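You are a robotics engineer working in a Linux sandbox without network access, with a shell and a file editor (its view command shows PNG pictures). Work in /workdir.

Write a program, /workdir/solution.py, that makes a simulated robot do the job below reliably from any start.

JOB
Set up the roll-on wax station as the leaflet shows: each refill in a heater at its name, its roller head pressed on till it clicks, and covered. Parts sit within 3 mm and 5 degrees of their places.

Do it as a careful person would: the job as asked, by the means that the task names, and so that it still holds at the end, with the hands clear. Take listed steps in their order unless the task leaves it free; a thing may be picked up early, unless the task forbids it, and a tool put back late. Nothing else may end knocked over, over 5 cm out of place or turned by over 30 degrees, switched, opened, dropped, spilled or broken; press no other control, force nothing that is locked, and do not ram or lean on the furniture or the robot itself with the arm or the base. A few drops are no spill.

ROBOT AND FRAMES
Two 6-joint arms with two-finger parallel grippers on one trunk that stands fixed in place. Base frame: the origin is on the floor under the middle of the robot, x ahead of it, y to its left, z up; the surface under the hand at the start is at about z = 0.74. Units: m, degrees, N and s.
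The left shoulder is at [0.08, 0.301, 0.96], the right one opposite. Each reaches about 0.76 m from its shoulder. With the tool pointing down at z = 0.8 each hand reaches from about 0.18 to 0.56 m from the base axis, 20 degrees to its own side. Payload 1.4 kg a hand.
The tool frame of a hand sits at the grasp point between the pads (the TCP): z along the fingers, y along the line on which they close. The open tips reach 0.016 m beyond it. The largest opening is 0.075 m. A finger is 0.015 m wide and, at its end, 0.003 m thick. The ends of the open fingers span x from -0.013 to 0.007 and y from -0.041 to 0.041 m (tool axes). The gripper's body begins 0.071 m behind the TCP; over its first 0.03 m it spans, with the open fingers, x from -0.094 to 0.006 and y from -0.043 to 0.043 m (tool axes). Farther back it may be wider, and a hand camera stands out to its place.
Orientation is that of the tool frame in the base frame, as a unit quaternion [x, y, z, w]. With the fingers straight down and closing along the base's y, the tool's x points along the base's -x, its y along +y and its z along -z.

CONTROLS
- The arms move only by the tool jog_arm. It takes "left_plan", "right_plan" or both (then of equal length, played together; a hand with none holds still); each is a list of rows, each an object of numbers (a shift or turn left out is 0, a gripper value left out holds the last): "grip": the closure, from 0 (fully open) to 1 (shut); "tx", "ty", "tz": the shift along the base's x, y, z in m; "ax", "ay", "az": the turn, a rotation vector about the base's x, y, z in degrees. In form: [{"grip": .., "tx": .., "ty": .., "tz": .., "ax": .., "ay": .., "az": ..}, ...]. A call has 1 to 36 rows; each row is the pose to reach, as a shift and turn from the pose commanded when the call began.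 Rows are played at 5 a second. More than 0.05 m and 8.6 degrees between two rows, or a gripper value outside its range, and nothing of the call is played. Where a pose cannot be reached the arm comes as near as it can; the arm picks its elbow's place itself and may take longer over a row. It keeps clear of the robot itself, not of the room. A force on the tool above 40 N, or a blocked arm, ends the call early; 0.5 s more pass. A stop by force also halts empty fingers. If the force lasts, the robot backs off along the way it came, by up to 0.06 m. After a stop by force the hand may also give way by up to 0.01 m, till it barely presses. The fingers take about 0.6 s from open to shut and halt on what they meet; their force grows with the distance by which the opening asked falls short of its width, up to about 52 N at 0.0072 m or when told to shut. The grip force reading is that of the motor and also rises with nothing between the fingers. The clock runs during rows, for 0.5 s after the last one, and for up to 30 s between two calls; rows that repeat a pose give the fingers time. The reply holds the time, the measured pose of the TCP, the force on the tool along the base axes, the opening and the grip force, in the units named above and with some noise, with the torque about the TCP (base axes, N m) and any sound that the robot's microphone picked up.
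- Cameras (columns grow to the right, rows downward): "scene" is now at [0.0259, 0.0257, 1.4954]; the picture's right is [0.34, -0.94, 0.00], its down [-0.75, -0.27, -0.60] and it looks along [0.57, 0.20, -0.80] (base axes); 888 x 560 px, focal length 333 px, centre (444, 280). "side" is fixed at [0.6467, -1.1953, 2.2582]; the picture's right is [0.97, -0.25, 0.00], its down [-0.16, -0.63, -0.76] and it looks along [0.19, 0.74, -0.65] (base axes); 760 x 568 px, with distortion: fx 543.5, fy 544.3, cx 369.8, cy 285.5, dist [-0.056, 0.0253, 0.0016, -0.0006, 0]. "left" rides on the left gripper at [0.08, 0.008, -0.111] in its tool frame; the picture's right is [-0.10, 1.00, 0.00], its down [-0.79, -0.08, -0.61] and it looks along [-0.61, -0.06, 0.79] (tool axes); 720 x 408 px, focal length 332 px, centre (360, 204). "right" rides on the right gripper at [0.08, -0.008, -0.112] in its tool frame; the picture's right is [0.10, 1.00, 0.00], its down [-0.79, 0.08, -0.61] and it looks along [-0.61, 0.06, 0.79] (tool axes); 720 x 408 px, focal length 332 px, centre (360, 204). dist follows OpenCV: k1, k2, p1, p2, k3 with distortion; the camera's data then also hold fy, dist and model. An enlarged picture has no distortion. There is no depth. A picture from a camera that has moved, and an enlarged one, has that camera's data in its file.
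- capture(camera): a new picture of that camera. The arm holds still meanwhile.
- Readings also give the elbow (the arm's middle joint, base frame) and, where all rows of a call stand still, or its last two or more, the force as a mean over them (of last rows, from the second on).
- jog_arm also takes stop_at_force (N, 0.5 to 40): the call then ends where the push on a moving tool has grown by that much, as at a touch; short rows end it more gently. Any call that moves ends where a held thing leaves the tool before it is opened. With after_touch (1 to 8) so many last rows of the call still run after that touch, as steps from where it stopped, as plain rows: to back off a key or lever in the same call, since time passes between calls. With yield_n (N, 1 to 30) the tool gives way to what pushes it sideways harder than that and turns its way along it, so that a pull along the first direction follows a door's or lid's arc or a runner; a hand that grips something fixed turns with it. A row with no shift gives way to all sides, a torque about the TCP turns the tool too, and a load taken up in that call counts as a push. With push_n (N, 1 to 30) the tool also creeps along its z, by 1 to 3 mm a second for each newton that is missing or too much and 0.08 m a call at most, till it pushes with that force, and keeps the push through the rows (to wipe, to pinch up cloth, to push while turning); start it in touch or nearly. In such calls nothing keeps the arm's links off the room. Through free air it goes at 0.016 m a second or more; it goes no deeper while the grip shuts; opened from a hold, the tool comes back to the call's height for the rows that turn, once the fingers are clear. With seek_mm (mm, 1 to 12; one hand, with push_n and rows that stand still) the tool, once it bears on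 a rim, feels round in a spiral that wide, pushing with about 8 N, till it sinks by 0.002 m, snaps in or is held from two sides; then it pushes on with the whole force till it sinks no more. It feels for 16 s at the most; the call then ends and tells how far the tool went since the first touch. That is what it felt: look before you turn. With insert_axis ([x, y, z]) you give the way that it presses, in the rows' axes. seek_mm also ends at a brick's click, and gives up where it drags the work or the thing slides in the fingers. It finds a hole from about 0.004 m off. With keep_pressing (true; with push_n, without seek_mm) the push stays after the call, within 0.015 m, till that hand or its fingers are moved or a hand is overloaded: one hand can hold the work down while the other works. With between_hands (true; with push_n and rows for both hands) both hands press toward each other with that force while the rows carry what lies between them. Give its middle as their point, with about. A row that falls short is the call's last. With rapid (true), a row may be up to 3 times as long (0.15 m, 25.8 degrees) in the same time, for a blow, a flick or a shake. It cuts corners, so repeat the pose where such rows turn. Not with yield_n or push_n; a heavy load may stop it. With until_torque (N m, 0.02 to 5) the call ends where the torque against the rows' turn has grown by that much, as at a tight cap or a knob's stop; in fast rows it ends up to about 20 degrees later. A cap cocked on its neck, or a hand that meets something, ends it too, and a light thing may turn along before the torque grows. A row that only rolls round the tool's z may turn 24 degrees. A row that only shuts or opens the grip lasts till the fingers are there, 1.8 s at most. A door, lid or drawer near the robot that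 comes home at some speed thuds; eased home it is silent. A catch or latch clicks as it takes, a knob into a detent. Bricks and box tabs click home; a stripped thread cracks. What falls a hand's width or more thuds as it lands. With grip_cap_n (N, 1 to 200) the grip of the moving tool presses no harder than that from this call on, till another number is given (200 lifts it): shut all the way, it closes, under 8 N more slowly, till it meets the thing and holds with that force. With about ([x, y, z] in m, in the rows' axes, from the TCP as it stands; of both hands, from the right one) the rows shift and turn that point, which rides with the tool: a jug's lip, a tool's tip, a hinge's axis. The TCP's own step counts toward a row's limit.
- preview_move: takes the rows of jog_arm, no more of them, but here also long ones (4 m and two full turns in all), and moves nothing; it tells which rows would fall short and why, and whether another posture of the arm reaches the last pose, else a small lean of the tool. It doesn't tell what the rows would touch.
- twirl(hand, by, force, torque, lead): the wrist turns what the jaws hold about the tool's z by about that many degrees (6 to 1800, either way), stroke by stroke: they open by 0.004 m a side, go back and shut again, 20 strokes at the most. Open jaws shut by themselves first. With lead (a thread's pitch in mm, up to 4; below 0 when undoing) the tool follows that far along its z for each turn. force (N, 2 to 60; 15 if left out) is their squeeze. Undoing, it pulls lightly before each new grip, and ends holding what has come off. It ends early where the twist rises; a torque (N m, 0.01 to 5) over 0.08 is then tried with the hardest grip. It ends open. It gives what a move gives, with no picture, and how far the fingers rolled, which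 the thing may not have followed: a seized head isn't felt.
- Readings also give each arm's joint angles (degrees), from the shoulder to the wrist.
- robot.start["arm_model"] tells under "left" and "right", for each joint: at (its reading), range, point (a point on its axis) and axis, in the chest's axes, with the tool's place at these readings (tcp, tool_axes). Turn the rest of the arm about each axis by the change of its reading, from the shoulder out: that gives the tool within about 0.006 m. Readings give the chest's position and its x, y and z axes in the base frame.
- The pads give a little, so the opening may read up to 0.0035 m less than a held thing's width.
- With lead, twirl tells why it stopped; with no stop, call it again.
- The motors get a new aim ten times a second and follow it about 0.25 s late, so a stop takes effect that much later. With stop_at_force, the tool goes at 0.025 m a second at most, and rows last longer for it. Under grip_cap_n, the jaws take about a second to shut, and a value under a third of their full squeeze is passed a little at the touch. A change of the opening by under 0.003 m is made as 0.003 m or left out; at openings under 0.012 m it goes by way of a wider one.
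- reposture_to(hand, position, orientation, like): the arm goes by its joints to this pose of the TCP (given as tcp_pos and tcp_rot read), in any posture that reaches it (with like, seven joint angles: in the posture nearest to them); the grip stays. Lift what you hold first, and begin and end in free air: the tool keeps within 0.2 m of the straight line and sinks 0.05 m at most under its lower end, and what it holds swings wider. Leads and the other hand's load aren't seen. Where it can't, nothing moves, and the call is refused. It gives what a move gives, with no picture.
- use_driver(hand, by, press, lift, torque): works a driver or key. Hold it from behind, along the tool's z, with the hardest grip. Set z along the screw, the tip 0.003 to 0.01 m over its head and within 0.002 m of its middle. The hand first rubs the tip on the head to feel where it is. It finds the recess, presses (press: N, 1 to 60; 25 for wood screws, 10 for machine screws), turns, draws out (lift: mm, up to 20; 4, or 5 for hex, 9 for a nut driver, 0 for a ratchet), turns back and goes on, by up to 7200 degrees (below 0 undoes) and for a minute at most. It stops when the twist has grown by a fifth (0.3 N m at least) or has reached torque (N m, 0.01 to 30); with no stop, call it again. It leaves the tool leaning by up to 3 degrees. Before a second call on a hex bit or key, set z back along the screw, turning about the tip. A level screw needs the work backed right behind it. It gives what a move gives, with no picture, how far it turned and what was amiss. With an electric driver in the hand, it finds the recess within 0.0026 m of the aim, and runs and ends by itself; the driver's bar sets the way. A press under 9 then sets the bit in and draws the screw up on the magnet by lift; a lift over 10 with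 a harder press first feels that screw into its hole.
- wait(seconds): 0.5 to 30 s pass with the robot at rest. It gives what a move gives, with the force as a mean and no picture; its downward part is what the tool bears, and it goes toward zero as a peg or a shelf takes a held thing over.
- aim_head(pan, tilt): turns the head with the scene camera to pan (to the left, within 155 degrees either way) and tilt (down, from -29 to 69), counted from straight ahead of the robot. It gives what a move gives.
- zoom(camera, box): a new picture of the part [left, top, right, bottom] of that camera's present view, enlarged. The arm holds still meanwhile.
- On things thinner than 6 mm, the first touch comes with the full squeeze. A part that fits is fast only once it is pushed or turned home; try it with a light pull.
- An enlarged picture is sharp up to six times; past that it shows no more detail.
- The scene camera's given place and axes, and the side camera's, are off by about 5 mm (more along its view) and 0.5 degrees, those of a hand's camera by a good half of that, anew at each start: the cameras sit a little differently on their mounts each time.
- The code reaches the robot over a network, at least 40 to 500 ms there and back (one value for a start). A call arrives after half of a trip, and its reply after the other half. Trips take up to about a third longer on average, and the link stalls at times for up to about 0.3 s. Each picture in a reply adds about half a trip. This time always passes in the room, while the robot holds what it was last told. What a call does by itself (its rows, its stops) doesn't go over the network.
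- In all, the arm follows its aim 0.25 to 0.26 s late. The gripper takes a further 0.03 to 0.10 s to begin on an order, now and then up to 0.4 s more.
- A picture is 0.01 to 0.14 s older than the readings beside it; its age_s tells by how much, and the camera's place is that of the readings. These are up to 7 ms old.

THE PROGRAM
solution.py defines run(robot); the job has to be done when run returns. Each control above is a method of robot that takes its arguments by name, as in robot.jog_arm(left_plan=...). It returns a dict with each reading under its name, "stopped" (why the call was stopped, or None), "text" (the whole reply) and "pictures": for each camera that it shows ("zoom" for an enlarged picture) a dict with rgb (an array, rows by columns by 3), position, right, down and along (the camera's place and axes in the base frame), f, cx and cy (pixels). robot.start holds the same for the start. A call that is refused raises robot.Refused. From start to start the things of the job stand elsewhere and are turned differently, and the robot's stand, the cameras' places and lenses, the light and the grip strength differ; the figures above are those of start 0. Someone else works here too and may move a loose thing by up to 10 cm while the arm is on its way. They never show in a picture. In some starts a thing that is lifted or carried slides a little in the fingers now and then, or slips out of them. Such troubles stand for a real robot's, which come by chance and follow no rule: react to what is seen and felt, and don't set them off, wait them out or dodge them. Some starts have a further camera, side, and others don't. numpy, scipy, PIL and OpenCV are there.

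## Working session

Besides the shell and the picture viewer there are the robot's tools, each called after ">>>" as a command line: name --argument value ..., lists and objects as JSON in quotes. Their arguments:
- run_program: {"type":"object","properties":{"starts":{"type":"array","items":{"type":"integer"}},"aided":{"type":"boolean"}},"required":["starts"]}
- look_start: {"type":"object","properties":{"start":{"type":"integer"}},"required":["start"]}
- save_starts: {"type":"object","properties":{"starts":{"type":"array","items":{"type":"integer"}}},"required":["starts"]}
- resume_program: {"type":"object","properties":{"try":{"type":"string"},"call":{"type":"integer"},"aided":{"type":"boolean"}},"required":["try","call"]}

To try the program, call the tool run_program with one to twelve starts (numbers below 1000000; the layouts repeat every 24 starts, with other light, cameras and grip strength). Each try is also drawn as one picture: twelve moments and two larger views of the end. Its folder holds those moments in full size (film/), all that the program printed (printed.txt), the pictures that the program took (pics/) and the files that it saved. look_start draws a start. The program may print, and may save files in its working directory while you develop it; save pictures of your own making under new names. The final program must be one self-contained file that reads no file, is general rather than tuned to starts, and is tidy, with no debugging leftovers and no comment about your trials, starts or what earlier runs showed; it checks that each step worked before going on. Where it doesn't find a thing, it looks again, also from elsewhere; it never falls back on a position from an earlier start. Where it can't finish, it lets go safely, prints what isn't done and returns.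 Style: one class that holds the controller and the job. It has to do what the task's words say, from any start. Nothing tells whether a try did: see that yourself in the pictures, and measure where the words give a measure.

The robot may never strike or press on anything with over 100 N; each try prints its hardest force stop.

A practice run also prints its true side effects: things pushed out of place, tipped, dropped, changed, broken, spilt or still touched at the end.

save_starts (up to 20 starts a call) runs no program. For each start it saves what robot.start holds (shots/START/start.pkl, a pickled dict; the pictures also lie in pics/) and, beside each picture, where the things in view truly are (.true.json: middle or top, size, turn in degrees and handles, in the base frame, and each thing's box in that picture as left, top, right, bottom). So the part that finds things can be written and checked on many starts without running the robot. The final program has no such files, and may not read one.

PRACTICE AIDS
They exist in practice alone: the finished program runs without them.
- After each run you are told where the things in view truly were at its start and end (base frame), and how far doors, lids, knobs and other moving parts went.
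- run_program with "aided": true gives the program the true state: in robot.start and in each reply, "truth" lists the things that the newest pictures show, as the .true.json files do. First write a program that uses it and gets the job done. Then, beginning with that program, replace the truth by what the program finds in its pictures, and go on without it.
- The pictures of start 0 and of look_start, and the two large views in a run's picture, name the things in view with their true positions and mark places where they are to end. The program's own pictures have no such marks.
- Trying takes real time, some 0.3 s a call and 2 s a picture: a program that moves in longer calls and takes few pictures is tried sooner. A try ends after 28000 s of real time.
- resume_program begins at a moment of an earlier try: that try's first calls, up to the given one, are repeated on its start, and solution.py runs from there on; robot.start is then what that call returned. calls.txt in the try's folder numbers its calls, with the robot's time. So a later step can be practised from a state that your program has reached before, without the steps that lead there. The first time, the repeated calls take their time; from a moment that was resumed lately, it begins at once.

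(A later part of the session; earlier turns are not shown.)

```bash
cd /workdir/src; cat f_motion.py g_plan.py
```

```text
    # Moving

    def call(self, control, **arguments):
        """Uses a control and takes in its readings."""
        try:
            reply = getattr(self.robot, control)(**arguments)
        except self.robot.Refused as refusal:
            raise Setback(f"the robot refused: {refusal}") from refusal
        for arm in self.arms:
            if f"{arm.name}_tcp_pos" in reply:
                self.take_reading(arm, self.read_tool(arm.name, reply))
                arm.opening = reply[f"{arm.name}_gripper_width"]
        return reply

    @staticmethod
    def read_tool(hand, reply):
        return pose(Rotation.from_quat(reply[f"{hand}_tcp_rot"]).as_matrix(), reply[f"{hand}_tcp_pos"])

    def take_reading(self, arm, tool):
        joints = inverse(inv(arm.base) @ tool)[0]
        kept = np.exp(-abs(joints - arm.joints).max() / radians(15))
        slots = arm.slots[REMAINDER]
        arm.error[REMAINDER] *= kept
        self.covariance[slots] *= kept
        self.covariance[:, slots] *= kept
        self.covariance[slots, slots] += (1 - kept ** 2) * ARM_DOUBT[REMAINDER] ** 2
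        arm.joints = joints

    def solve(self, arm, tool):
        """The readings at which the true tool has that pose, and their distance from the limits."""
        joints, margin = inverse(inv(arm.base @ twist(arm.error[-6:])) @ tool)
        joints = joints - deviation(joints, 0, arm.error)
        return joints, np.minimum(margin, np.minimum(joints - LOWEST, HIGHEST - joints).min(-1))

    def play(self, arm, commands, opening=None, **options):
        """Plays joint commands as rows, with more rows where the steps would be too long; then sets the opening."""
        path = np.vstack([arm.command, commands])
        while True:
            steps = offset(forward(path[1:]), forward(path[:-1]))
            long = np.flatnonzero((norm(steps[:, :3], axis=1) > 0.048) | (norm(steps[:, 3:], axis=1) > radians(8.3)))
            if not len(long):
                break
            path = np.insert(path, long + 1, (path[long] + path[long + 1]) / 2, 0)
        for first in range(1, len(path), 35):
            batch = path[first:first + 35]
            rows = [dict(zip(("tx", "ty", "tz", "ax", "ay", "az"), np.r_[row[:3], np.degrees(row[3:])].tolist()))
                    for row in offset(forward(batch), forward(arm.command))]
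            if opening is not None and first + 35 >= len(path):
                rows.append(dict(rows[-1], grip=float(np.clip(1 - opening / OPENING, 0, 1))))
            reply = self.call("jog_arm", **{f"{arm.name}_plan": rows}, **options)
            self.played(arm, path[first - 1:first + 35], reply)  #D
            arm.command = arm.joints.copy() if reply["stopped"] else batch[-1]
            if arm.load and ("left the tool" in (reply["stopped"] or "") or arm.opening < arm.held_width - 0.006):
                part = self.unload(arm)
                part.lost = True
                raise Setback(f"the {part.kind} has slipped from the fingers")
            if reply["stopped"]:
                raise Setback(f"the {arm.name} arm was {reply['stopped']}")
        return reply

    def unload(self, arm):
        """Takes what the hand held to stay where it is."""
        part, arm.load = arm.load, None
        self.detach(part)
        return part

    def detach(self, part):
        self.put(part, None, self.where(part))
        self.loosen(part, self.wobble(part, None, 3, 3))

    def follow(self, arm, path, start=None, **options):
        """Leads the joints along a path, each with the head start that its friction takes."""
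        lead, commands = np.clip((arm.command - arm.joints) / FRICTION, -1, 1), []
        last = arm.joints if start is None else start
        for joints in path:
            lead = np.clip(lead + (joints - last) / radians(0.1), -1, 1)
            commands.append(joints + lead * FRICTION)
            last = joints
        return self.play(arm, commands, **options)

    def balls(self, arm, joints, opening):
        """Centres and radii of balls that cover the arm and its hand."""
        links = frames(joints + deviation(joints, 0, arm.error))
        base, hand = arm.base @ twist(arm.error[-6:]), hand_balls(round(opening, 3))
        centres, radii = arm_balls(links)
        return apply(base, np.concatenate([apply(links[-1], hand[:, :3]), centres], -2)), np.r_[hand[:, 3], radii]

    def obstacles(self, without=()):
        """Everything to keep clear of, as boxes: (pose of the middle, half the size)."""
        boxes = ROOM + [UNSEEN_PARTS] * self.searching + [UNSEEN_LEAFLET] * self.missing("leaflet")
        for thing in self.things:
            if thing not in without and thing.parent not in self.arms:
                place = self.where(thing)
                boxes = boxes + [(place @ frame, half) for frame, half in thing.shape.boxes]
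        return boxes

    def clearance(self, arm, joints, opening, boxes, planned=False):
        """For each of these postures, how near the arm and its load come to anything, now or as planned for later."""
        centres, radii = self.balls(arm, joints, opening)
        gap = distance(centres, radii, boxes)
        camera = centres[:, len(hand_balls(0)) - 1, None]
        gap = np.minimum(gap, (norm(camera - centres[:, -12:-3], axis=-1) - radii[-12:-3]).min(1) - 0.02)
        other = self.other(arm)
        theirs, their_radii = self.balls(other, other.rest if planned else other.joints, other.opening)
        ours = centres[:, radii > 0.012, None]
        near = norm(ours - theirs[their_radii > 0.012], axis=-1) - their_radii[their_radii > 0.012]
        gap = np.minimum(gap, near.min((1, 2)) - 0.08)
        if arm.load and not planned:
            tool = self.true_tool(arm, joints)
            gap = np.minimum(gap, distance(apply(tool @ arm.load.local, arm.load.shape.skin), 0, boxes))
        return gap

    def route(self, arm, goal):
        """A free path of the joints to the goal, raised at its ends where need be, or None."""
        boxes, ends = self.obstacles(), np.array([arm.joints, goal])
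        gaps = self.clearance(arm, ends, arm.opening, boxes)
        lifted, margin = inverse(shift(0, 0, 0.06) @ forward(ends))
        lifted = np.where(margin[:, None] > 0, lifted, ends)
        raised = [ends, lifted] + [lifted + radians([0, -back, fold, 0, 0, 0])
                                   for back, fold in ((7, 0), (16, 0), (28, 5), (42, 20))]
        best, least = None, 0.012
        for first, second in sorted(np.ndindex(6, 6), key=sum):
            corners = np.array([ends[0], raised[min(first, 1)][0], raised[first][0], raised[second][1],
                                raised[min(second, 1)][1], goal]).clip(LOWEST + 0.01, HIGHEST - 0.01)
            path = np.concatenate([np.linspace(a, b, 12) for a, b in zip(corners, corners[1:])])
            steps = offset(forward(path[1:]), forward(path[:-1]))
            way = np.r_[0, np.cumsum(np.maximum(norm(steps[:, :3], axis=1), norm(steps[:, 3:], axis=1) * 0.3))]
            share = np.linspace(0, 1, int(way[-1] / 0.03) + 3)[1:]
            share = way[-1] * share - min(way[-1], 0.3) * 0.11 * np.sin(2 * np.pi * share)
            path = np.transpose([np.interp(share, way, column) for column in path.T])
            needed = np.minimum(gaps[0] + 0.1 * share, gaps[1] + 0.1 * (way[-1] - share)).clip(None, 0.03) - 0.005
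            found = self.clearance(arm, path, arm.opening, boxes)
            if (found >= needed).all():
                return path
            if (needed - found).max() < least and found.min() > min(gaps.min(), 0.004) - MM:
                best, least = path, (needed - found).max()
        return best

    def travel(self, arm, goal, **options):
        path = self.route(arm, goal)
        if path is None:
            raise Setback(f"the {arm.name} arm finds no free way")
        self.follow(arm, path, **options)

    def park(self, arm):
        if abs(arm.joints - arm.rest).max() > radians(6):
            self.travel(arm, arm.rest)

    def aim(self, arm, point, reach, earlier, slant=0):
        """Takes the hand's camera to a free place above the point, away from the earlier ones, and adds it to them."""
        around, steep, spin = np.reshape(np.meshgrid(radians(np.arange(0, 360, 20)), radians([12, 24, 36, 48, 58]),
                                                     radians(np.arange(0, 360, 20))), (3, -1))
        cameras = (pose(place=point) @ turn(2, around) @ turn(1, steep) @ shift(0, 0, reach) @ DOWN @ turn(2, spin)
                   @ turn(0, radians(-16)))
        joints, margin = self.solve(arm, cameras @ inv(arm.camera.local))
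        cost = abs(steep - radians(slant)) + 0.25 * abs(joints - arm.joints).max(1) + 0.2 * abs(joints[:, 4:]).sum(1)
        for place in earlier:
            cost += 1.5 * np.exp(-(norm(cameras[:, :3, 3] - place, axis=1) / (0.45 * reach)) ** 2)
        usable = np.flatnonzero(margin > radians(4))
        if len(usable):
            usable = usable[self.clearance(arm, joints[usable], arm.opening, self.obstacles()) > 0.035]
        for choice in usable[np.argsort(cost[usable])][:8]:
            path = self.route(arm, joints[choice])
            if path is not None:
                self.follow(arm, path, opening=None if arm.load else 0.004)
                earlier.append(self.where(arm.camera)[:3, 3])
                return True
        return False

    def glide(self, arm, tools, step=0.012, **options):
        """Moves the true tool in straight lines through these poses."""
        path, last = [], self.true_tool(arm, arm.joints)
        for tool in tools:
            motion = offset(tool, last)
            count = int(max(norm(motion[:3]), norm(motion[3:]) * 0.2) / step) + 1
            path.append(between(last, tool, np.arange(1, count + 1) / count))
            last = tool
        joints, margin = self.solve(arm, np.concatenate(path))
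        if margin.min() < 0:
            raise Setback(f"the {arm.name} arm does not reach")
        return self.follow(arm, joints, **options)

    def lift(self, arm, height):
        """Raises the tool straight up, as far toward that height as the arm reaches."""
        tools = shift(0, 0, np.linspace(0, height, 9)[1:]) @ self.where(arm)
        reached = np.cumprod(self.solve(arm, tools)[1] > 0.01).sum()
        if reached:
            self.glide(arm, [tools[reached - 1]])

    def lift_clear(self, arm):
        """Raises what the hand holds until it is free of all that it stood in."""
        heights = np.arange(0.05, 0.14, 0.02)
        skins = apply(shift(0, 0, heights) @ self.where(arm.load), arm.load.shape.skin)
        self.lift(arm, heights[np.argmax(np.minimum(distance(skins, 0, self.obstacles()), 0.008))])

    def settle(self, arm, tool, tolerance, point=(0, 0, 0), tries=4):
        """Works off what friction has left of the way, till the point of the tool is within the tolerance."""
        for _ in range(tries):
            miss = apply(tool, np.array([point])) - apply(self.where(arm), np.array([point]))
            if (abs(miss) < np.array(tolerance) * MM).all():
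                break
            wanted = self.solve(arm, tool)[0]
            error, lag = wanted - arm.joints, arm.command - arm.joints
            push = np.where(error * lag > 0, np.maximum(abs(lag), FRICTION), FRICTION)
            self.play(arm, [np.where(abs(error) > radians(0.12), wanted + np.sign(error) * push, arm.command)])

    def grip(self, arm, opening, squeeze=200):
        return self.play(arm, [arm.command], opening=opening, grip_cap_n=squeeze)

    # Planning

    def rate(self, arm, part, places, boxes, lift=0.05, push=0):
        """The cost of each grasp of the part at each of these places; infinite where it cannot be made."""
        holds = grasps(part.kind)
        tools = places[:, None] @ holds.tools
        cost = np.full(tools.shape[:2], np.inf)
        place, grasp = np.nonzero((tools[..., 2, 2] < 0.1) & (abs(tools[..., 2, 1]) < 0.4))
        tools = tools[place, grasp]
        joints, margin = self.solve(arm, np.array([tools, shift(0, 0, lift) @ tools]))
        margin, lowest = margin.min(0), apply(tools, hand_balls(0)[:, :3])[..., 2] - hand_balls(0)[:, 3]
        possible = (margin > radians(4)) & (lowest.min(1) > TABLE)
        for width in np.unique(holds.widths):
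            some = possible & (holds.widths[grasp] == width)
            for first in range(0, some.sum(), 200):
                chunk = np.flatnonzero(some)[first:first + 200]
                gap = self.clearance(arm, joints[0, chunk], min(width + 0.014, OPENING), boxes, planned=True)
                tilt = np.arccos(-tools[chunk, 2, 2].clip(-1, 1))
                value = (0.4 * tilt ** 2 + np.maximum(1 - margin[chunk] / radians(15), 0) + 0.1 * joints[0, chunk, 4] ** 2
                         + 1.5 * np.maximum(1 - gap / 0.01, 0) ** 2 + 2 * abs(tools[chunk, 2, 1])
                         + 0.4 * np.maximum(push - strength(joints[0, chunk], (0, 0, 0.009)), 0))
                cost[place[chunk], grasp[chunk]] = np.where(gap > 0, value, np.inf)
        return cost

    def free_spots(self, part):
        """Level places amid the boards and the dock where the part can be set down."""
        others = [thing for thing in self.things if thing is not part and thing.parent is None]
        grid = np.stack(np.meshgrid(np.arange(0.3, 0.6, 0.01), np.arange(-0.5, 0.5, 0.01), [TABLE]), -1).reshape(-1, 3)
        ground = np.vstack([apply(thing.local, thing.shape.corners) for thing in others
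                            if thing.kind in ("board", "dock")])
        outline, radius = hull(ground[:, :2]), norm(part.shape.half[:2])
        level = (grid[:, :2] @ outline[:, :2].T + outline[:, 2]).max(1) < -0.01
        for board in self.find("board"):
            beyond = (abs(apply(inv(board.local), grid)) - board.shape.half)[:, :2].max(1)
            level &= (abs(beyond) > radius + 0.006) & ((beyond > 0) | (grid[:, 0] < board.local[0, 3] - 0.005))
            grid[beyond < 0, 2] += 2 * board.shape.half[2]
        boxes = [(thing.local @ frame, half) for thing in others if thing.kind != "board"
                 for frame, half in thing.shape.boxes]
        grid = grid[level]
        room = distance(grid[:, None] + 0.01 * UP, 0, boxes)
        merit = np.where(room > radius + 0.02, np.minimum(room, 0.11) - 0.1 * abs(grid[:, 1]), -1)
        spots = []
        while len(spots) < 7 and merit.max(initial=-1) > -1:
            spots.append(grid[merit.argmax()])
            merit[norm(grid - spots[-1], axis=1) < 0.08] = -1
        return spots

    def stagings(self, part):
        """Poses in which the part can be let go on the table, and the index of the pose in which each ends."""
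        shape, leans = part.shape, [0]
        if "head" in part.kind:
            leans += [-28, -14, 14, 28]
        ways = [(turn(2, yaw) @ turn(0, radians(lean)), -count) for yaw in radians(np.arange(0, 180, 30))
                for count, lean in enumerate(leans)]
        if self.where(part)[2, 2] < 0.7:
            ways += [(turn(2, yaw) @ turn(0, radians(108 if "head" in part.kind else 90)), 0)
                     for yaw in radians(np.arange(0, 360, 45))]
        places = [pose(place=spot) @ shift(0, 0, -apply(way, shape.corners - shape.middle)[:, 2].min()) @ way
                  @ pose(place=-shape.middle) for spot in self.free_spots(part) for way, _ in ways]
        return np.reshape(places, (-1, 4, 4)), np.arange(len(places)) + np.resize([end for _, end in ways], len(places))

    def first_grasps(self, part):
        """For both arms, the cost of each grasp of the part where it is now."""
        if part.parent is None:
            return np.array([self.rate(arm, part, self.where(part)[None], self.obstacles([part]))[0]
                             for arm in self.arms]) + part.penalty
        apart = grasp_distances(part.kind, inv(part.local))
        return np.array([np.where((apart == apart.min()) & (arm is part.parent), 0, np.inf) for arm in self.arms])

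    def plan(self, parts, seat):
        """The best next step that brings one of the parts to the seat: straight there, or by way of the table."""
        holds, how = grasps(seat.kind), handling(seat.kind)
        goal = self.where(seat.parent) @ seat.local @ shift(0, 0, how.drop * MM)
        tilt = np.arccos(-holds.tools[:, 2, 2].clip(-1, 1))
        push = ("head" in seat.kind) * (24 + 3 * seat.setbacks)
        finish = np.array([self.rate(arm, parts[0], goal[None], self.obstacles(parts), how.depth * MM + 0.03, push)[0]
                           for arm in self.arms])
        finish += 1.2 * tilt ** 2 + 10 * np.maximum(tilt - 1.35, 0) + 0.2 * (holds.widths > holds.widths.min())
        finish += seat.penalty
        starts = [self.first_grasps(part) for part in parts]
        steps = [self.cheapest(part, start, finish[:, None], goal[None], True) for part, start in zip(parts, starts)]
        detour = 1.5 + 0.7 * seat.detours
        for part, start in zip(parts, starts):
            if min(step.cost for step in steps) < 1.5 + detour + 2 * (len(steps) > len(parts)):
                break
            places, ends = self.stagings(part)
            if len(places):
                tables = np.array([self.rate(arm, part, places, self.obstacles([part])) for arm in self.arms])
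                onward = finish
                for _ in range(3):
                    rest = (tables + np.minimum(onward, onward[:, holds.twins])[:, None]).min((0, 2))[ends]
                    rest = rest.clip(None, 40 if part.parent else np.inf)
                    putting = tables + rest[:, None] + detour
                    onward = np.minimum(finish, putting.min(1))
                steps.append(self.cheapest(part, start, putting, places, False))
        step = min(steps, key=lambda each: each.cost)
        if not np.isfinite(step.cost):
            raise Setback(f"no grasp brings the {seat.kind} to its place")
        return step

    def cheapest(self, part, starts, ends, places, final):
        holds = grasps(part.kind)
        total = starts[:, None] + np.array([ends, ends[..., holds.twins]])
        twin, hand, place, grasp = np.unravel_index(total.argmin(), total.shape)
        return Record(part=part, arm=self.arms[hand], cost=total.min(), grasp=holds.tools[grasp],
                      width=holds.widths[grasp], flip=turn(2, np.pi * twin), place=places[place], final=final)
```

```bash
cd /workdir/src; cat h_job.py i_insert.py j_run.py; cat ../dev/tail.py
```

```text
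    # Handling

    def go_above(self, arm, tools, **options):
        """Travels to the first of these poses that can be reached with room to spare."""
        self.park(self.other(arm))
        joints, margin = self.solve(arm, np.array(tools))
        gaps = self.clearance(arm, joints, options.get("opening") or arm.opening, self.obstacles())
        for choice in np.flatnonzero((margin > radians(2)) & (gaps > 0.004)):
            path = self.route(arm, joints[choice])
            if path is not None:
                return self.follow(arm, path, **options)
        raise Setback(f"the {arm.name} arm finds no free way")

    def watch(self, arm, *things):
        """Looks from where the hand is, and makes sure that none of these things has gone."""
        self.track(self.photograph(arm))
        for thing in things:
            if thing.lost:
                raise Setback(f"the {thing.kind} is not where it was")

    def pick(self, step):
        arm, part = step.arm, step.part
        tool, opening = self.where(part) @ step.grasp, min(step.width + 0.018, OPENING)
        back = unit(UP - tool[:3, 2])
        self.go_above(arm, [pose(place=way * far) @ tool for far in (0.07, 0.05, 0.09) for way in (back, UP)],
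                      opening=OPENING, grip_cap_n=200)
        self.loosen(part, self.wobble(part, None, (1.5, 1.5, 0.5), (1, 1, 2)))
        self.watch(arm, part)
        self.glide(arm, [shift(0, 0, 0.022) @ self.where(part) @ step.grasp], opening=opening)
        self.watch(arm, part)
        tool = self.where(part) @ step.grasp
        self.settle(arm, shift(0, 0, 0.022) @ tool, (2, 2, 8))
        self.glide(arm, [tool], step=0.007)
        self.watch(arm, part)
        self.settle(arm, self.where(part) @ step.grasp, (2.5, 2.5, 1.5))
        self.grip(arm, 0, handling(part.kind).squeeze)
        astray = untwist(inv(self.where(arm)) @ self.where(part) @ step.grasp)
        self.note("grasp", astray[:3] / MM, np.degrees(astray[3:]), arm.opening / MM)  #D
        if abs(arm.opening + 0.0015 - step.width) > 0.005:
            part.lost = True
            raise Setback(f"the fingers did not close on the {part.kind}")
        self.put(part, arm, twist(astray * [1, 0, 1, 0, 1, 0]) @ inv(step.grasp))
        self.loosen(part, self.wobble(part, arm, (1.5, 0.6, 1.5), (1, 2, 1)))
        arm.load, arm.held_width = part, arm.opening
        self.lift_clear(arm)
        self.watch(arm)

    def let_go(self, arm):
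        """Takes the push off the hand, opens the fingers and draws them up clear of what they held."""
        clear = 0.05
        if arm.load:
            part = self.unload(arm)
            fingers = apply(self.where(arm), hand_balls(0)[:20, :3])
            clear = apply(part.local, part.shape.corners)[:, 2].max() - fingers[:, 2].min() + 0.02
        eased = arm.joints + np.clip(arm.command - arm.joints, -1.5 * FRICTION, 1.5 * FRICTION)
        self.play(arm, [eased] * 2, opening=arm.opening + 0.016)
        self.lift(arm, clear)

    def set_down(self, step):
        arm, part = step.arm, step.part
        place = step.place @ step.flip
        self.go_above(arm, [shift(0, 0, far) @ place @ inv(part.local) for far in (0.05, 0.035)])
        self.watch(arm)
        tool = shift(0, 0, -MM) @ place @ inv(part.local)
        self.glide(arm, [shift(0, 0, 0.012) @ tool])
        self.glide(arm, [tool], step=0.005)
        self.settle(arm, tool, (9, 9, 3), tries=1)
        self.let_go(arm)
        self.forget(part)
        self.search([part.kind], place[:3, 3])

    def bear(self, arm, strokes, start=None):
        """Leads the held part through (tool pose, force) pairs; the soft joints turn their head start into the force."""
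        tools, forces = map(np.array, zip(*strokes))
        joints = self.solve(arm, tools)[0]
        links = frames(joints)
        path = joints + torques(links, (links[-1] @ arm.load.local)[:, :3, 3], forces) / STIFFNESS
        return self.follow(arm, path[1:], path[0])

    def insert(self, step, seat):
        """Leads the part in by one corner: leaning, it is set into the opening, drawn to that corner and righted."""
        arm, part, how = step.arm, step.part, handling(step.part.kind)

        def tool(height, lean=np.zeros(2), aside=0.0, share=1.0):
            corner = np.r_[np.sign(lean) * how.mouth / 2 * MM, 0]
            leaning = twist(np.r_[corner, radians([-lean[1], lean[0], 0]) * share]) @ pose(place=-corner)
            inward = shift(*(-how.sense * aside * MM * np.sign(lean)), (how.depth + height) * MM)
            return self.where(seat.parent) @ seat.local @ inward @ leaning @ step.flip @ inv(part.local)

        self.go_above(arm, [tool(far) for far in (35, 25)])
        self.watch(arm, seat.parent)
        self.foot("hover", part, seat, step)  #D
        leans = np.array([(1, 1), (-1, -1), (1, -1), (-1, 1)]) * how.lean
        ways = np.array([(tool(12, lean, how.aside), tool(-3, lean, how.aside), tool(-4, lean, -how.sweep))
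                         for lean in leans])
        joints, margin = self.solve(arm, ways)
        gaps = distance(*self.balls(arm, joints.reshape(-1, 6), arm.opening), self.obstacles()).reshape(margin.shape)
        merits = np.where(margin > 0.01, np.minimum(np.minimum(margin / radians(10), gaps / 0.01), 2), -9).min(1)
        for _ in range(3):
            lean = leans[merits.argmax()]
            merits[merits.argmax()] -= 0.5
            self.glide(arm, [tool(12, lean, how.aside)])
            self.watch(arm, seat.parent)
            self.settle(arm, tool(10, lean, how.aside), (1.2, 1.2, 5), part.local[:3, 3])
            self.foot(f"ready {lean}", part, seat, step)  #D
            side, down = self.where(seat.parent)[:3, :2] @ np.sign(lean) * how.sense * how.side, -1.5 * UP
            self.bear(arm, [(self.where(arm), 0 * UP)]
                      + [(tool(height, lean, how.aside), down * share)
                         for height, share in ((6, 0), (2, 0), (-1, 0), (-2.5, 0.5), (-3, 1))]
                      + [(tool(-4, lean, how.aside - (how.aside + how.sweep) * share), down + side * share)
                         for share in np.linspace(0, 1, 9)[1:]]
                      + [(tool(3 * share - 7, lean, -how.sweep, share), down + side) for share in np.linspace(1, 0, 7)]
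                      + [(tool(-7, lean, -how.sweep * share, 0), 1.5 * down + side * share)
                         for share in np.linspace(1, 0, 7)])
            self.watch(arm)
            self.foot("straight", part, seat, step)  #D
            if self.bring_home(step, seat, tool):
                break
            self.glide(arm, [tool(12)])
        else:
            raise Setback(f"the {part.kind} does not go in")
        self.let_go(arm)

    def above_seat(self, part, seat):
        return (inv(self.where(seat.parent) @ seat.local) @ self.where(part))[2, 3] / MM

    def bring_home(self, step, seat, tool):
        """Lowers or presses a part that has entered to its seat. Tells whether it got there."""
        arm, part, how = step.arm, step.part, handling(step.part.kind)
        if "head" not in part.kind:
            if self.above_seat(part, seat) > how.depth - 3.5:
                return False
            self.glide(arm, [tool(how.drop - how.depth - 2)], step=0.008)
            self.foot("down", part, seat, step)  #D
            if part.kind == "cover":
                self.bear(arm, [(tool(-how.depth), -force * UP) for force in (1, 2, 4, 6, 6, 6, 4, 2, 1)])
                self.foot("pressed", part, seat, step)  #D
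            return True
        strongest, force = min(28, strength(arm.joints, part.local[:3, 3])), 2.0
        while force < strongest and not seat.clicked:
            forces = np.linspace(force, min(force + 4, strongest), 4)[[0, 1, 2, 3, 3, 3]]
            reply = self.bear(arm, [(tool(-5), -each * UP) for each in forces])
            force, seat.clicked = forces[-1], any(sound in str(reply.get("heard")) for sound in ("snap", "click"))
            self.foot(f"press {force:.0f} {reply.get(arm.name + '_mean force')}", part, seat, step)  #D
        if seat.clicked:
            force, pads = min(force + 3, strongest), shift(0, 0, 0.009)
            self.bear(arm, [(tool(-5) @ pads @ turn(1, radians(rock)) @ inv(pads), -force * UP)
                            for rock in (0, 0, 2, 4, 4, 0, -4, -4, 0, 2, 2, -1, 0, 0)])
            self.foot("rocked", part, seat, step)  #D
        self.bear(arm, [(tool(-7), -each * UP) for each in np.linspace(force, 0.5, 8)])
        self.watch(arm)
        self.foot("eased", part, seat, step)  #D
        return seat.clicked or self.above_seat(part, seat) < 0.5

    # The job

    def open_seat(self):
        """The next place to fill: layer by layer, and the far bay first."""
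        dock = self.find("dock")[0]
        bay = min(range(3), key=lambda each: (len(self.stacks[each]), -dock.local[0, 0] * BAYS[each]))
        stack = self.stacks[bay]
        if len(stack) == len(STACKS[bay]):
            return None
        kind = STACKS[bay][len(stack)]
        spot = (0, 0) if stack else (BAYS[bay] * MM, 6 * MM)
        seat = self.seats.setdefault((bay, kind), Record(bay=bay, kind=kind, penalty=np.zeros((2, 1)), detours=0,
                                                         setbacks=0, local=shift(*spot, handling(kind).seat * MM)))
        seat.parent, seat.clicked = (stack or [dock])[-1], False
        return seat

    def inspect(self, thing, arm=None, wanted=lambda: True):
        """Looks closely at a thing, from up to three sides till it is as wanted. Tells whether it was seen."""
        middle, earlier, seen = apply(self.where(thing), thing.shape.middle[None])[0], [], False
        arm = arm or self.arms[int(middle[1] < 0)]
        self.park(self.other(arm))
        for slant in (45, 30, 45):
            if any(self.aim(arm, middle, reach + norm(thing.shape.half), earlier, slant) for reach in (0.24, 0.32)):
                self.track(self.photograph(arm))
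                seen |= thing in self.track(self.photograph(arm, thing)).seen
                if seen and wanted():
                    break
        thing.lost = not seen
        return seen

    def confirm(self, step, seat):
        """Makes sure that a part that has left the hand sits in its seat; else it counts as loose again."""
        part, home = step.part, seat.local @ step.flip

        def seated():
            astray = untwist(inv(home) @ part.local)
            return seat.clicked or (norm(astray[:2]) < 2.5 * MM and abs(astray[2]) < 2 * MM
                                    and norm(astray[3:]) < radians(5))

        self.put(part, seat.parent, home)
        self.loosen(part, self.wobble(part, part, (0.7, 0.7, 1), 1))
        seen = self.inspect(part, step.arm, seated)
        self.foot(f"after {seen}", part, seat, step)  #D
        if not (seat.clicked or seen and seated()):
            self.detach(part)
            raise Setback(f"the {part.kind} does not sit in its place")
        self.assume(part, seat.parent, home, spread(np.array([0.5, 0.5, 0.3]), 1))
        part.lost = False
        self.stacks[seat.bay].append(part)

    def refresh(self):
        """Finds again what was not where it had been."""
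        dock = self.find("dock")[0]
        if any(thing.lost for thing in sum(self.stacks, [dock])) and not self.inspect(dock):
            self.follow_dock(dock)
        for stack in self.stacks:
            while stack and stack[-1].lost and not self.inspect(stack[-1]):
                self.detach(stack.pop())
            for part in stack:
                part.lost = False
        for thing in list(self.things):
            if thing.lost and thing.parent is None and thing in self.things:
                self.forget(thing)
                self.search([thing.kind] * (thing.kind not in FITTINGS), thing.local[:3, 3])

    def advance(self, seat):
        """Takes one part one step toward the seat."""
        self.search([seat.kind] * (not self.at_hand(seat.kind)))
        if not self.at_hand(seat.kind):
            raise Setback(f"no {seat.kind} is to be found")
        step = self.plan(self.at_hand(seat.kind), seat)
        alike = np.outer([arm is step.arm for arm in self.arms], np.exp(-grasp_distances(seat.kind, step.grasp) ** 2))
        try:
            if not step.arm.load:
                self.pick(step)
        except Setback:
            step.part.penalty = step.part.penalty + alike
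            raise
        if not step.final:
            seat.detours += 1
            return self.set_down(step)
        seat.penalty = seat.penalty + alike + alike[:, grasps(seat.kind).twins]
        try:
            self.insert(step, seat)
        except Setback as trouble:
            self.note("TROUBLE", trouble, loud=True)  #D
            if seat.clicked and step.arm.load:
                self.let_go(step.arm)
            near = norm((inv(self.where(seat.parent) @ seat.local) @ self.where(step.part))[:2, 3]) < 0.015
            if step.arm.load or not near:
                raise trouble
            self.recover()
        self.confirm(step, seat)

    def at_hand(self, kind):
        """The part that a hand holds, or else the loose parts of this kind."""
        return [arm.load for arm in self.arms if arm.load] or [part for part in self.find(kind) if not part.parent]

    def recover(self):
        """Brings the hands clear after a setback."""
        self.searching = False
        for arm in self.arms:
            with suppress(Setback):
                if arm.load:
                    self.lift_clear(arm)
                elif abs(arm.joints - arm.rest).max() > radians(6):
                    self.let_go(arm)

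    def put_away(self, arm):
        """Sets down what the hand holds, wherever there is room."""
        part = arm.load
        places = self.stagings(part)[0] if part else []
        if len(places):
            costs = np.array([self.rate(each, part, places, self.obstacles([part])) for each in self.arms])
            self.set_down(self.cheapest(part, self.first_grasps(part), costs, places, False))

    def assemble(self):
        """Fills seat after seat, and looks the stacks over at the end."""
        checked = False
        for _ in range(MOST_STEPS):
            seat = None
            try:
                self.refresh()
                seat = self.open_seat()
                if not any(arm.load and not (seat and arm.load.kind == seat.kind) for arm in self.arms):
                    if seat:
                        checked = False
                        self.advance(seat)
                    elif checked:
                        return
                    else:
                        checked = all([self.inspect(stack[-1]) for stack in self.stacks])
                else:
                    self.put_away(self.arms[self.arms[0].load is None])
            except Setback as trouble:
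                self.note("SETBACK", trouble, loud=True)  #D
                self.recover()
                if seat:
                    seat.setbacks += 1
                    if seat.setbacks > MOST_SETBACKS:
                        raise
        raise Setback("too many steps went wrong")

    def run(self):
        try:
            self.survey()
            self.assemble()
        except Setback as trouble:
            print(f"Stopped, since {trouble}.")
        for arm in self.arms:
            for action in (self.put_away, self.park):
                with suppress(Setback):
                    action(arm)
        for stack, kinds in zip(self.stacks, STACKS):
            if len(stack) < len(kinds):
                print(f"Not done at the {kinds[1].split()[0]} bay: {', '.join(kinds[len(stack):])}.")


def run(robot):
    WaxStation(robot).run()


# ---- development harness
import pickle, time, traceback, os, sys
np.set_printoptions(precision=1, suppress=True, linewidth=220)
def _kind(n):
    for k in ('dock','sleeve','cover','board','leaflet'):
        if k in n and 'gift' not in n: return k
    for k in ('wide','medium','narrow'):
        if k in n: return k+' head'
    if 'refill' in n: return n.split()[0]+' refill'
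class Dev(WaxStation):
    calls=0;clock=0;last=None;log=None
    def note(self,*a,loud=False):
        line='[%d %.0fs] '%(self.calls,self.clock)+' '.join('%.1f'%x if isinstance(x,float) else str(x) for x in a)
        if loud or not Dev.log: print(line,flush=True)
        if Dev.log: Dev.log.write(line+'\n');Dev.log.flush()
    def call(self,control,**k):
        r=super().call(control,**k);self.calls+=1;self.clock=r.get('clock',0)
        if r['stopped']: self.note('STOP',r['stopped'][:110],loud=True)
        snd=[l for l in r['text'].split('\n') if any(w in l for w in('sound','click','thud','short','heard'))]
        if snd: self.note('TEXT',snd,{k:v for k,v in r.items() if 'heard' in k})
        return r
    def played(self,arm,path,r):
        n=arm.name
        if Dev.log: pickle.dump(dict(n=self.calls,arm=n,path=path,q=arm.joints,load=arm.load and arm.load.kind,F=r[n+'_ft_force'],T=r[n+'_torque'],mean=r.get(n+'_mean force'),stopped=r['stopped'],who=[f.name for f in traceback.extract_stack(limit=6)][:-2],t=r['clock']),open('plays.pkl','ab'))
    def photograph(self,arm,thing=None):
        self.flush();p=super().photograph(arm,thing);self.calls+=1;p.n=self.calls;p.data=self.robot.picture;p.tried=[];p.fits=[];self.last=p
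        if Dev.log: self.save('pic',dict(data=p.data,arm=arm.name,neutral=p.neutral,truth=self.robot.truth_now))
        return p
    def fit(self,picture,thing,slack=0,leeway=None):
        f=super().fit(picture,thing,slack,leeway)
        if f and leeway is None: picture.tried.append((thing,f))
        return f
    def accept(self,picture,thing,fit):
        super().accept(picture,thing,fit);picture.fits.append((thing,fit))
    def flush(self):
        p=self.last;self.last=None
        if p is None or not Dev.log: return
        os.makedirs('ov',exist_ok=True);cv2.imwrite('ov/%04d.jpg'%p.n,self.overlay(p)[...,::-1])
        Dev.log.write('      pic %d %s: '%(p.n,p.arm.name)+'; '.join('%s%s %.2f/%.2f/%.1f'%('+' if any(f is g for _,g in p.fits) else '',t.kind[:4],f.support,f.shown,f.surprise) for t,f in p.tried+[x for x in p.fits if not any(x[1] is y[1] for y in p.tried)] if f.shown>.25)+'\n')
        pickle.dump(dict(n=p.n,arm=p.arm.name,q=p.state[0],cmd=p.state[1],load=p.state[2],mount=p.arm.mount,truth=p.state[3],fits=[(t.kind,f.view,f.doubt,f.support,f.shown,held) for (t,f),held in zip(p.fits,[t.kind==p.state[2] for t,f in p.fits])]),open('fits.pkl','ab'))
    def overlay(self,p):
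        im=p.data['rgb'].copy();ok=[t for t,f in p.fits]
        for t,f in p.fits+list({id(t):(t,f) for t,f in p.tried if not any(t is u for u in ok)}.values()):
            good=any(t is u for u in ok)
            for q,e in zip(f.pixels,f.each): cv2.circle(im,(int(q[0]*16),int(q[1]*16)),9,((0,255,0) if good else (255,255,0)) if e>.5 else (255,0,0),-1,cv2.LINE_AA,4)
            if not good: cv2.putText(im,'%s %.2f %.2f %.1f'%(t.kind[:6],f.support,f.shown,f.surprise),tuple(f.pixels.mean(0).astype(int).tolist()),0,.4,(255,255,0))
        return im
    def truth_of(self,part):
        c=apply(self.where(part),part.shape.middle[None])[0];T=[t for t in self.robot.truth_now if _kind(t['name'])==part.kind]
        if not T: return ''
        t=min(T,key=lambda t:norm(c-t['centre']));return 'T%s y%.0f t%.0f'%(t['centre'],t['yaw'],t['tilt'])
    def foot(self,tag,part,seat,step):
        f=untwist(inv(self.where(seat.parent)@seat.local)@self.where(part)@step.flip);arm=step.arm
        self.note('  ',tag,f[:3]/MM,np.degrees(f[3:]),'lag',np.degrees(arm.command-arm.joints),self.truth_of(part))
    def survey(self):
        super().survey();self.note('survey: missing',[k for k in KINDS if self.missing(k)],'cpu',time.process_time())
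    def save(self,folder='st',extra=None):
        if not Dev.log: return
        if extra: p=self.last;p.state=(p.arm.joints.copy(),p.arm.command.copy(),p.arm.load and p.arm.load.kind,extra['truth'])
        else: self.flush()
        os.makedirs(folder,exist_ok=True);d={k:v for k,v in self.__dict__.items() if k not in('robot','last','run','survey')};d['extra']=extra
        sh={id(v):k for k,v in SHAPES.items()}
        class P(pickle.Pickler):
            def persistent_id(s,o): return sh.get(id(o))
        P(open(folder+'/%04d.pkl'%self.calls,'wb')).dump(d)
    def restore(self,path):
        class U(pickle.Unpickler):
            def persistent_load(s,k): return SHAPES[k]
        self.__dict__.update(U(open(path,'rb')).load())
    def plan(self,parts,seat):
        self.save();s=super().plan(parts,seat)
        self.note('plan',s.part.kind,np.round(self.where(s.part)[:3,3]*100),'up %.1f'%self.where(s.part)[2,2],s.arm.name,'FINAL' if s.final else 'stage %s'%np.round(s.place[:3,3]*100),'cost %.1f w%.0f'%(s.cost,s.width*1000),
            'tilt pick %.0f put %.0f'%tuple(np.degrees(np.arccos(-np.clip((P@s.grasp)[2,2],-1,1)))*-np.sign((P@s.grasp)[2,0]) for P in(self.where(s.part),s.place@s.flip)));return s
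class Tap:
    def __init__(s,r): s.r=r;s.start=r.start;s.Refused=r.Refused;s.truth_now=[]
    def __getattr__(s,k):
        f=getattr(s.r,k)
        def g(**a):
            r=f(**a);s.truth_now=r.get('truth') or s.truth_now
            if r.get('pictures'): s.picture=list(r['pictures'].values())[-1]
            return r
        return g
def run(robot):
    tap=Tap(robot);Dev.log=open('log.txt','w')
    if robot.start.get('clock',1)>0:
        how=open('/workdir/dev/resume.txt').read().split();d=Dev.__new__(Dev);d.robot=tap;d.restore(how[0]);d.survey=lambda:None
        if len(how)>1: d.run=lambda:exec(open(how[1]).read(),dict(globals(),d=d))
    else: d=Dev(tap)
    try: d.run()
    except Exception: d.note(traceback.format_exc(limit=-3)[-400:],loud=True)
    d.flush();d.note('end',[len(s) for s in d.stacks],'cpu',time.process_time(),loud=True)
```

```bash
cd /workdir/runs; grep -v "      pic" 022_start0/log.txt | grep -v "adopt?" | cut -c1-230 | sed -n '1,400p' | awk 'NR>45' | head -120
```

```text
[214 386s]    down [-0.5 -3.5  3.2] [-1.   0.4  0.1] lag [ 0.2  0.1  1.2 -1.4  0.6 -0.6] T[0.401, 0.059, 0.829] y-9 t1
[219 394s]    after True [-1.2  0.6 -0.7] [-0.3  0.7 -0.1] lag [ 0.4 -0.8  0.1 -0.1 -0.8 -0.2] T[0.401, 0.059, 0.825] y-8 t0
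[219 394s] plan narrow head [ 44. -19.  76.] up -0.3 right stage [ 43. -29.  76.] cost 5.2 w49 tilt pick -3 put -3
[227 410s] grasp [-1.9 -0.5 -0.7] [-0.2 -0.5  0.3] 48.7
[238 429s] plan narrow head [ 42. -29.  77.] up -0.3 right FINAL cost 3.2 w49 tilt pick -43 put 65
[245 442s] grasp [ 1.2 -0.7 -1.2] [-0.1 -0.2 -0. ] 48.4
[249 452s]    hover [-1.8  0.9 42.2] [ 0.2 -0.3  0.1] lag [ 0.2 -1.1  1.  -1.   0.6  0.4] T[0.573, 0.036, 0.935] y172 t1
[251 454s]    ready [-5 11] [-3.2  3.3 17.8] [-10.4  -5.4   0. ] lag [-0.2  0.7  0.6 -0.9  0.5 -0.6] T[0.574, 0.03, 0.91] y172 t11
[253 461s]    straight [ 0.1 -2.2  5.1] [-0.7  0.2  0.4] lag [-0.2  2.3 -0.2  2.9 -1.6  0.8] T[0.571, 0.038, 0.898] y172 t0
[254 463s]    press 6 [-2.99, -0.91, 7.55] [-0.2  0.9  2.8] [0.  0.3 0.2] lag [-0.1  3.5  2.2  4.4 -3.2 -0.1] T[0.571, 0.036, 0.897] y172 t0
[255 465s]    press 10 [-2.76, -0.71, 11.24] [1.  1.1 0.4] [ 0.3 -0.1  0. ] lag [-0.1  5.2  2.9  7.4 -4.8 -0.2] T[0.571, 0.036, 0.896] y171 t0
[256 467s]    press 14 [-3.24, -1.19, 15.12] [ 1.3  2.4 -2.2] [ 0.6 -0.7 -0.1] lag [ 0.   6.6  4.2  9.7 -6.7 -0.2] T[0.571, 0.036, 0.896] y171 t0
[257 469s] TEXT ['heard: snap'] {'heard': 'snap'}
[257 469s]    press 18 [-3.47, -0.32, 18.26] [ 2.7  1.9 -6.1] [ 1.  -1.1 -0.1] lag [-0.   7.9  5.4 12.2 -8.2 -0.2] T[0.572, 0.036, 0.893] y171 t0
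[258 472s]    rocked [ 4.7  2.7 -9.5] [ 0.9 -1.8 -0.1] lag [ 0.2  9.1  4.5 15.  -9.9  0.7] T[0.571, 0.036, 0.893] y171 t0
[260 474s]    eased [ 0.2 -1.1 -0.3] [-0.2 -0.8 -0.4] lag [ 0.3 -1.  -0.3  0.4 -0.7  0.6] T[0.571, 0.036, 0.893] y171 t0
[265 485s]    after True [ 0.  -0.6 -0.2] [-0.8 -0.5 -0.5] lag [ 0.2 -0.6 -0.9  0.6 -0.4  0.1] T[0.571, 0.036, 0.893] y172 t0
[265 485s] plan medium head [ 39. -13.  76.] up -0.3 right stage [ 45. -29.  76.] cost 6.1 w49 tilt pick -3 put -3
[274 504s] grasp [ 1.  -0.1  0.9] [-0.4 -0.1 -0.2] 48.4
[285 523s] plan medium head [ 45. -29.  76.] up -0.3 right FINAL cost 4.3 w49 tilt pick -43 put 65
[292 538s] grasp [ 1.5  0.  -0.5] [-0.1 -0.1 -0.2] 48.4
[296 548s]    hover [ 2.1 -0.2 34.6] [ 0.5 -0.9  0.2] lag [ 0.1  0.4  0.6 -0.8  0.4  0.3] T[0.485, 0.047, 0.927] y173 t2
[300 553s]    ready [ 5 11] [ 3.   3.6 19.2] [-10.6   4.8   0.2] lag [-0.2 -1.  -0.  -0.7  0.6 -0.1] T[0.481, 0.041, 0.911] y172 t11
[302 559s]    straight [-0.2 -1.1  4.9] [-1.1  0.   1. ] lag [ 0.1 -0.1  1.5  1.9 -1.8 -0.2] T[0.486, 0.048, 0.897] y173 t0
[303 561s]    press 6 [-1.39, -0.94, 8.2] [ 0.5 -1.4  3.1] [-0.5  0.2  0.8] lag [ 0.   2.9  2.4  5.1 -3.6 -0.4] T[0.487, 0.047, 0.897] y173 t0
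[304 563s]    press 10 [-0.24, -0.4, 11.5] [ 2.2 -0.5  0.7] [-0.1 -0.6  0.5] lag [ 0.   4.4  3.2  8.2 -5.  -0.1] T[0.486, 0.047, 0.896] y172 t0
[305 565s]    press 14 [0.13, -0.32, 15.09] [ 3.7 -0.  -1.5] [ 0.2 -0.8  0.4] lag [-0.1  5.9  4.  11.1 -6.4  0.1] T[0.486, 0.047, 0.896] y172 t0
[306 567s] TEXT ['heard: snap'] {'heard': 'snap'}
[306 567s]    press 18 [-0.15, 0.62, 18.28] [ 5.5  1.4 -7.3] [ 0.8 -1.   0.5] lag [-0.2  7.1  4.6 14.2 -7.9 -0.1] T[0.487, 0.046, 0.893] y172 t0
[307 570s]    rocked [ 4.6  1.1 -6.8] [ 1.2 -0.6  0.3] lag [-0.   6.4  4.6 16.1 -8.5 -0.1] T[0.486, 0.047, 0.893] y172 t1
[309 572s]    eased [-0.4 -0.2 -0.6] [0.4 0.  0.2] lag [-0.  -1.  -0.1 -0.1 -0.  -0.4] T[0.486, 0.047, 0.893] y172 t1
[314 583s]    after True [-0.1 -0.1  0.5] [-0.  -0.3 -0.1] lag [ 0.2  0.1  0.4 -0.2 -0.3 -0.3] T[0.486, 0.047, 0.893] y172 t1
[314 583s] plan wide head [ 33. -23.  76.] up -0.3 right stage [ 48. -23.  75.] cost 5.7 w49 tilt pick -29 put 52
[323 601s] grasp [-0.7  0.6 -1.1] [-0.3 -0.2 -0.1] 48.7
[329 611s] STOP stopped in row 2 (right hand): the force on the tool passed its limit at 40 N (the readings are from after the
[329 611s] SETBACK the right arm was stopped in row 2 (right hand): the force on the tool passed its limit at 40 N (the readings are from after the stop); the commanded pose is now the measured one
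[330 613s] plan wide head [ 48. -23.  81.] up 0.9 right stage [ 48. -23.  75.] cost 7.3 w49 tilt pick 51 put 52
[339 629s] plan wide head [ 48. -23.  75.] up 1.0 right FINAL cost 2.1 w25 tilt pick 25 put 25
[347 644s] grasp [ 0.9 -0.7 -0. ] [-0.  -0.1  0.1] 24.4
[351 652s]    hover [ 0.4  1.1 37.3] [ 0.4 -0.5 -0.3] lag [ 0.2  0.8 -1.1  0.7 -0.6 -0.4] T[0.402, 0.058, 0.929] y-8 t0
[354 655s]    ready [-5 11] [-2.8  4.  20.3] [-10.8  -5.1  -0.3] lag [-0.2 -1.   0.3 -1.   0.9 -0.1] T[0.405, 0.052, 0.912] y-8 t12
[356 662s]    straight [-0.4 -1.3  5.3] [-0.4  1.   0.1] lag [-0.4  0.5  0.5  0.4  0.6  0.3] T[0.402, 0.06, 0.898] y-8 t1
[357 664s]    press 6 [-2.21, -1.99, 7.82] [0.4 1.  3.8] [0.1 0.2 0.2] lag [-0.2  3.4  1.3  1.8  1.5  0.1] T[0.402, 0.058, 0.897] y-8 t1
[358 666s]    press 10 [-1.23, -0.68, 11.92] [1.2 0.7 2.4] [ 0.2 -0.   0.3] lag [-0.2  4.5  2.4  2.4  2.1 -0.1] T[0.402, 0.058, 0.896] y-8 t1
[359 667s] TEXT ['heard: snap'] {'heard': 'snap'}
[359 667s]    press 14 [-0.38, -0.59, 16.11] [ 1.9  2.1 -1.4] [ 0.5 -0.2  0.4] lag [-0.2  5.9  2.4  3.8  2.7 -0.4] T[0.402, 0.058, 0.893] y-8 t1
[360 671s]    rocked [ 2.7  1.4 -1.7] [ 0.6 -0.6  0.1] lag [-0.3  6.4  2.9  3.7  3.   0.1] T[0.402, 0.058, 0.893] y-8 t0
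[362 673s]    eased [-0.6  1.   0.9] [-0.  -0.1 -0.2] lag [-0.  -0.6 -0.5 -0.5 -0.4  0.1] T[0.402, 0.058, 0.893] y-8 t0
[367 681s]    after True [-0.6  0.9  1.6] [-0.2 -0.1  0. ] lag [-0.1 -0.3 -0.4 -0.   0.4  0.1] T[0.402, 0.058, 0.893] y-8 t0
[367 681s] plan cover [41. 36. 75.] up 1.0 left FINAL cost 2.7 w25 tilt pick 41 put 40
[375 699s] grasp [-0.3 -0.3 -0.8] [-0.4  0.3 -0.3] 24.6
[377 701s] TROUBLE the left arm finds no free way
[377 701s] SETBACK the left arm finds no free way
[378 703s] plan cover [42. 36. 85.] up 0.9 left stage [55. 20. 74.] cost 6.4 w25 tilt pick 39 put 20
[388 721s] plan cover [36. 45. 75.] up 1.0 left FINAL cost 3.8 w25 tilt pick 40 put 40
[395 735s] grasp [ 1.1  1.  -1.2] [-0.2  0.5  0.2] 24.6
[399 742s]    hover [ 0.2 -0.9 42.7] [ 0.6 -0.5  0.2] lag [-0.4 -1.1 -0.1  0.   1.2  0.4] T[0.573, 0.036, 0.942] y-8 t1
[403 747s]    ready [5 7] [ 2.6  3.4 23.7] [-6.3  4.8 -0.4] lag [-0.3  1.1 -1.6  1.3  1.3  0.4] T[0.569, 0.03, 0.921] y-9 t7
[405 753s]    straight [-1.1 -0.9 17.6] [ 2.4  8.  -1. ] lag [-0.8 -0.3  1.2  2.1  0.3  0.6] T[0.581, 0.036, 0.906] y-9 t15
[405 753s] TROUBLE the left arm does not reach
[405 753s] SETBACK the left arm does not reach
[406 755s] plan cover [58.  4. 95.] up 1.0 left stage [ 42. -11.  75.] cost 7.9 w25 tilt pick 43 put 35
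[417 777s] plan cover [ 42. -11.  75.] up 1.0 left FINAL cost 4.6 w25 tilt pick 40 put 40
[425 797s] grasp [ 1.1  1.6 -2.6] [-0.4  0.1  0.1] 24.9
[429 803s]    hover [-6.9  1.8 36.1] [ 1.  -1.9 -0. ] lag [-0.1 -0.1  0.3  0.4  1.3  0.6] T[0.579, 0.033, 0.936] y-9 t2
[435 810s]    ready [5 7] [ 3.3  0.4 20.3] [-7.   4.5 -0.1] lag [-0.3 -1.7  0.2 -0.3  1.5 -0.3] T[0.568, 0.034, 0.92] y-10 t9
[437 816s]    straight [-13.8  -2.   20.7] [ 4.3 16.5  0.3] lag [-0.8 -0.6  2.   2.8  0.4  0.6] T[0.584, 0.034, 0.911] y-9 t9
[437 816s] TROUBLE the left arm does not reach
[437 816s] SETBACK the left arm does not reach
[438 818s] plan cover [59.  4. 95.] up 1.0 left stage [ 42. -11.  75.] cost 7.9 w25 tilt pick 45 put 30
[449 840s] plan cover [36. 51. 75.] up 1.0 left FINAL cost 5.6 w25 tilt pick 46 put 43
[458 857s] grasp [ 0.8  1.8 -3.8] [-0.5  0.4  0.3] 24.9
[462 864s]    hover [ 1.4  3.  39.4] [-1.3 -1.1 -1.3] lag [-0.4  0.8 -1.4  1.1  1.1  0.3] T[0.572, 0.033, 0.939] y170 t3
[464 866s]    ready [5 7] [ 1.6  1.6 21. ] [-7.   3.5 -0.1] lag [-0.5 -1.9  1.1 -1.   1.  -0.4] T[0.571, 0.033, 0.92] y171 t8
[466 873s]    straight [-11.8  -1.   14.7] [ 1.4  8.  -0.6] lag [-0.9 -0.8  1.4  3.1  0.5  0.6] T[0.58, 0.036, 0.906] y171 t16
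[469 876s]    ready [ 5 -7] [ 2.9 -2.7 21.9] [ 7.8 -1.9 -1. ] lag [ 0.1 -1.7  0.6  0.3 -0.1  0.5] T[0.57, 0.039, 0.914] y169 t20
[471 883s]    straight [-7.1  0.6 12.3] [ 0.8  2.  -0.6] lag [ 0.1  0.1  1.3  2.8 -0.   0.1] T[0.58, 0.033, 0.907] y172 t16
[478 890s]    ready [-5 -7] [-2.9 -0.5 19.6] [ 7.5 -5.4 -0.8] lag [ 0.1  0.4 -0.9  0.   0.6 -0.1] T[0.577, 0.037, 0.917] y171 t17
[480 896s]    straight [ 2.6  9.9 13.9] [ 0.5 -8.4 -1.4] lag [ 0.7  2.6  1.4 -0.4  0.8 -0.9] T[0.57, 0.027, 0.913] y172 t10
[481 898s] TROUBLE the cover does not go in
[481 898s] SETBACK the cover does not go in
[482 900s] SETBACK no grasp brings the cover to its place
[483 902s] SETBACK no grasp brings the cover to its place
[484 905s] SETBACK no grasp brings the cover to its place
[485 907s] SETBACK no grasp brings the cover to its place
[490 917s] STOP stopped in row 3 (left hand): the force on the tool passed its limit at 55 N (the readings are from after the 
[491 921s] end [3, 3, 3] cpu 120.1
```

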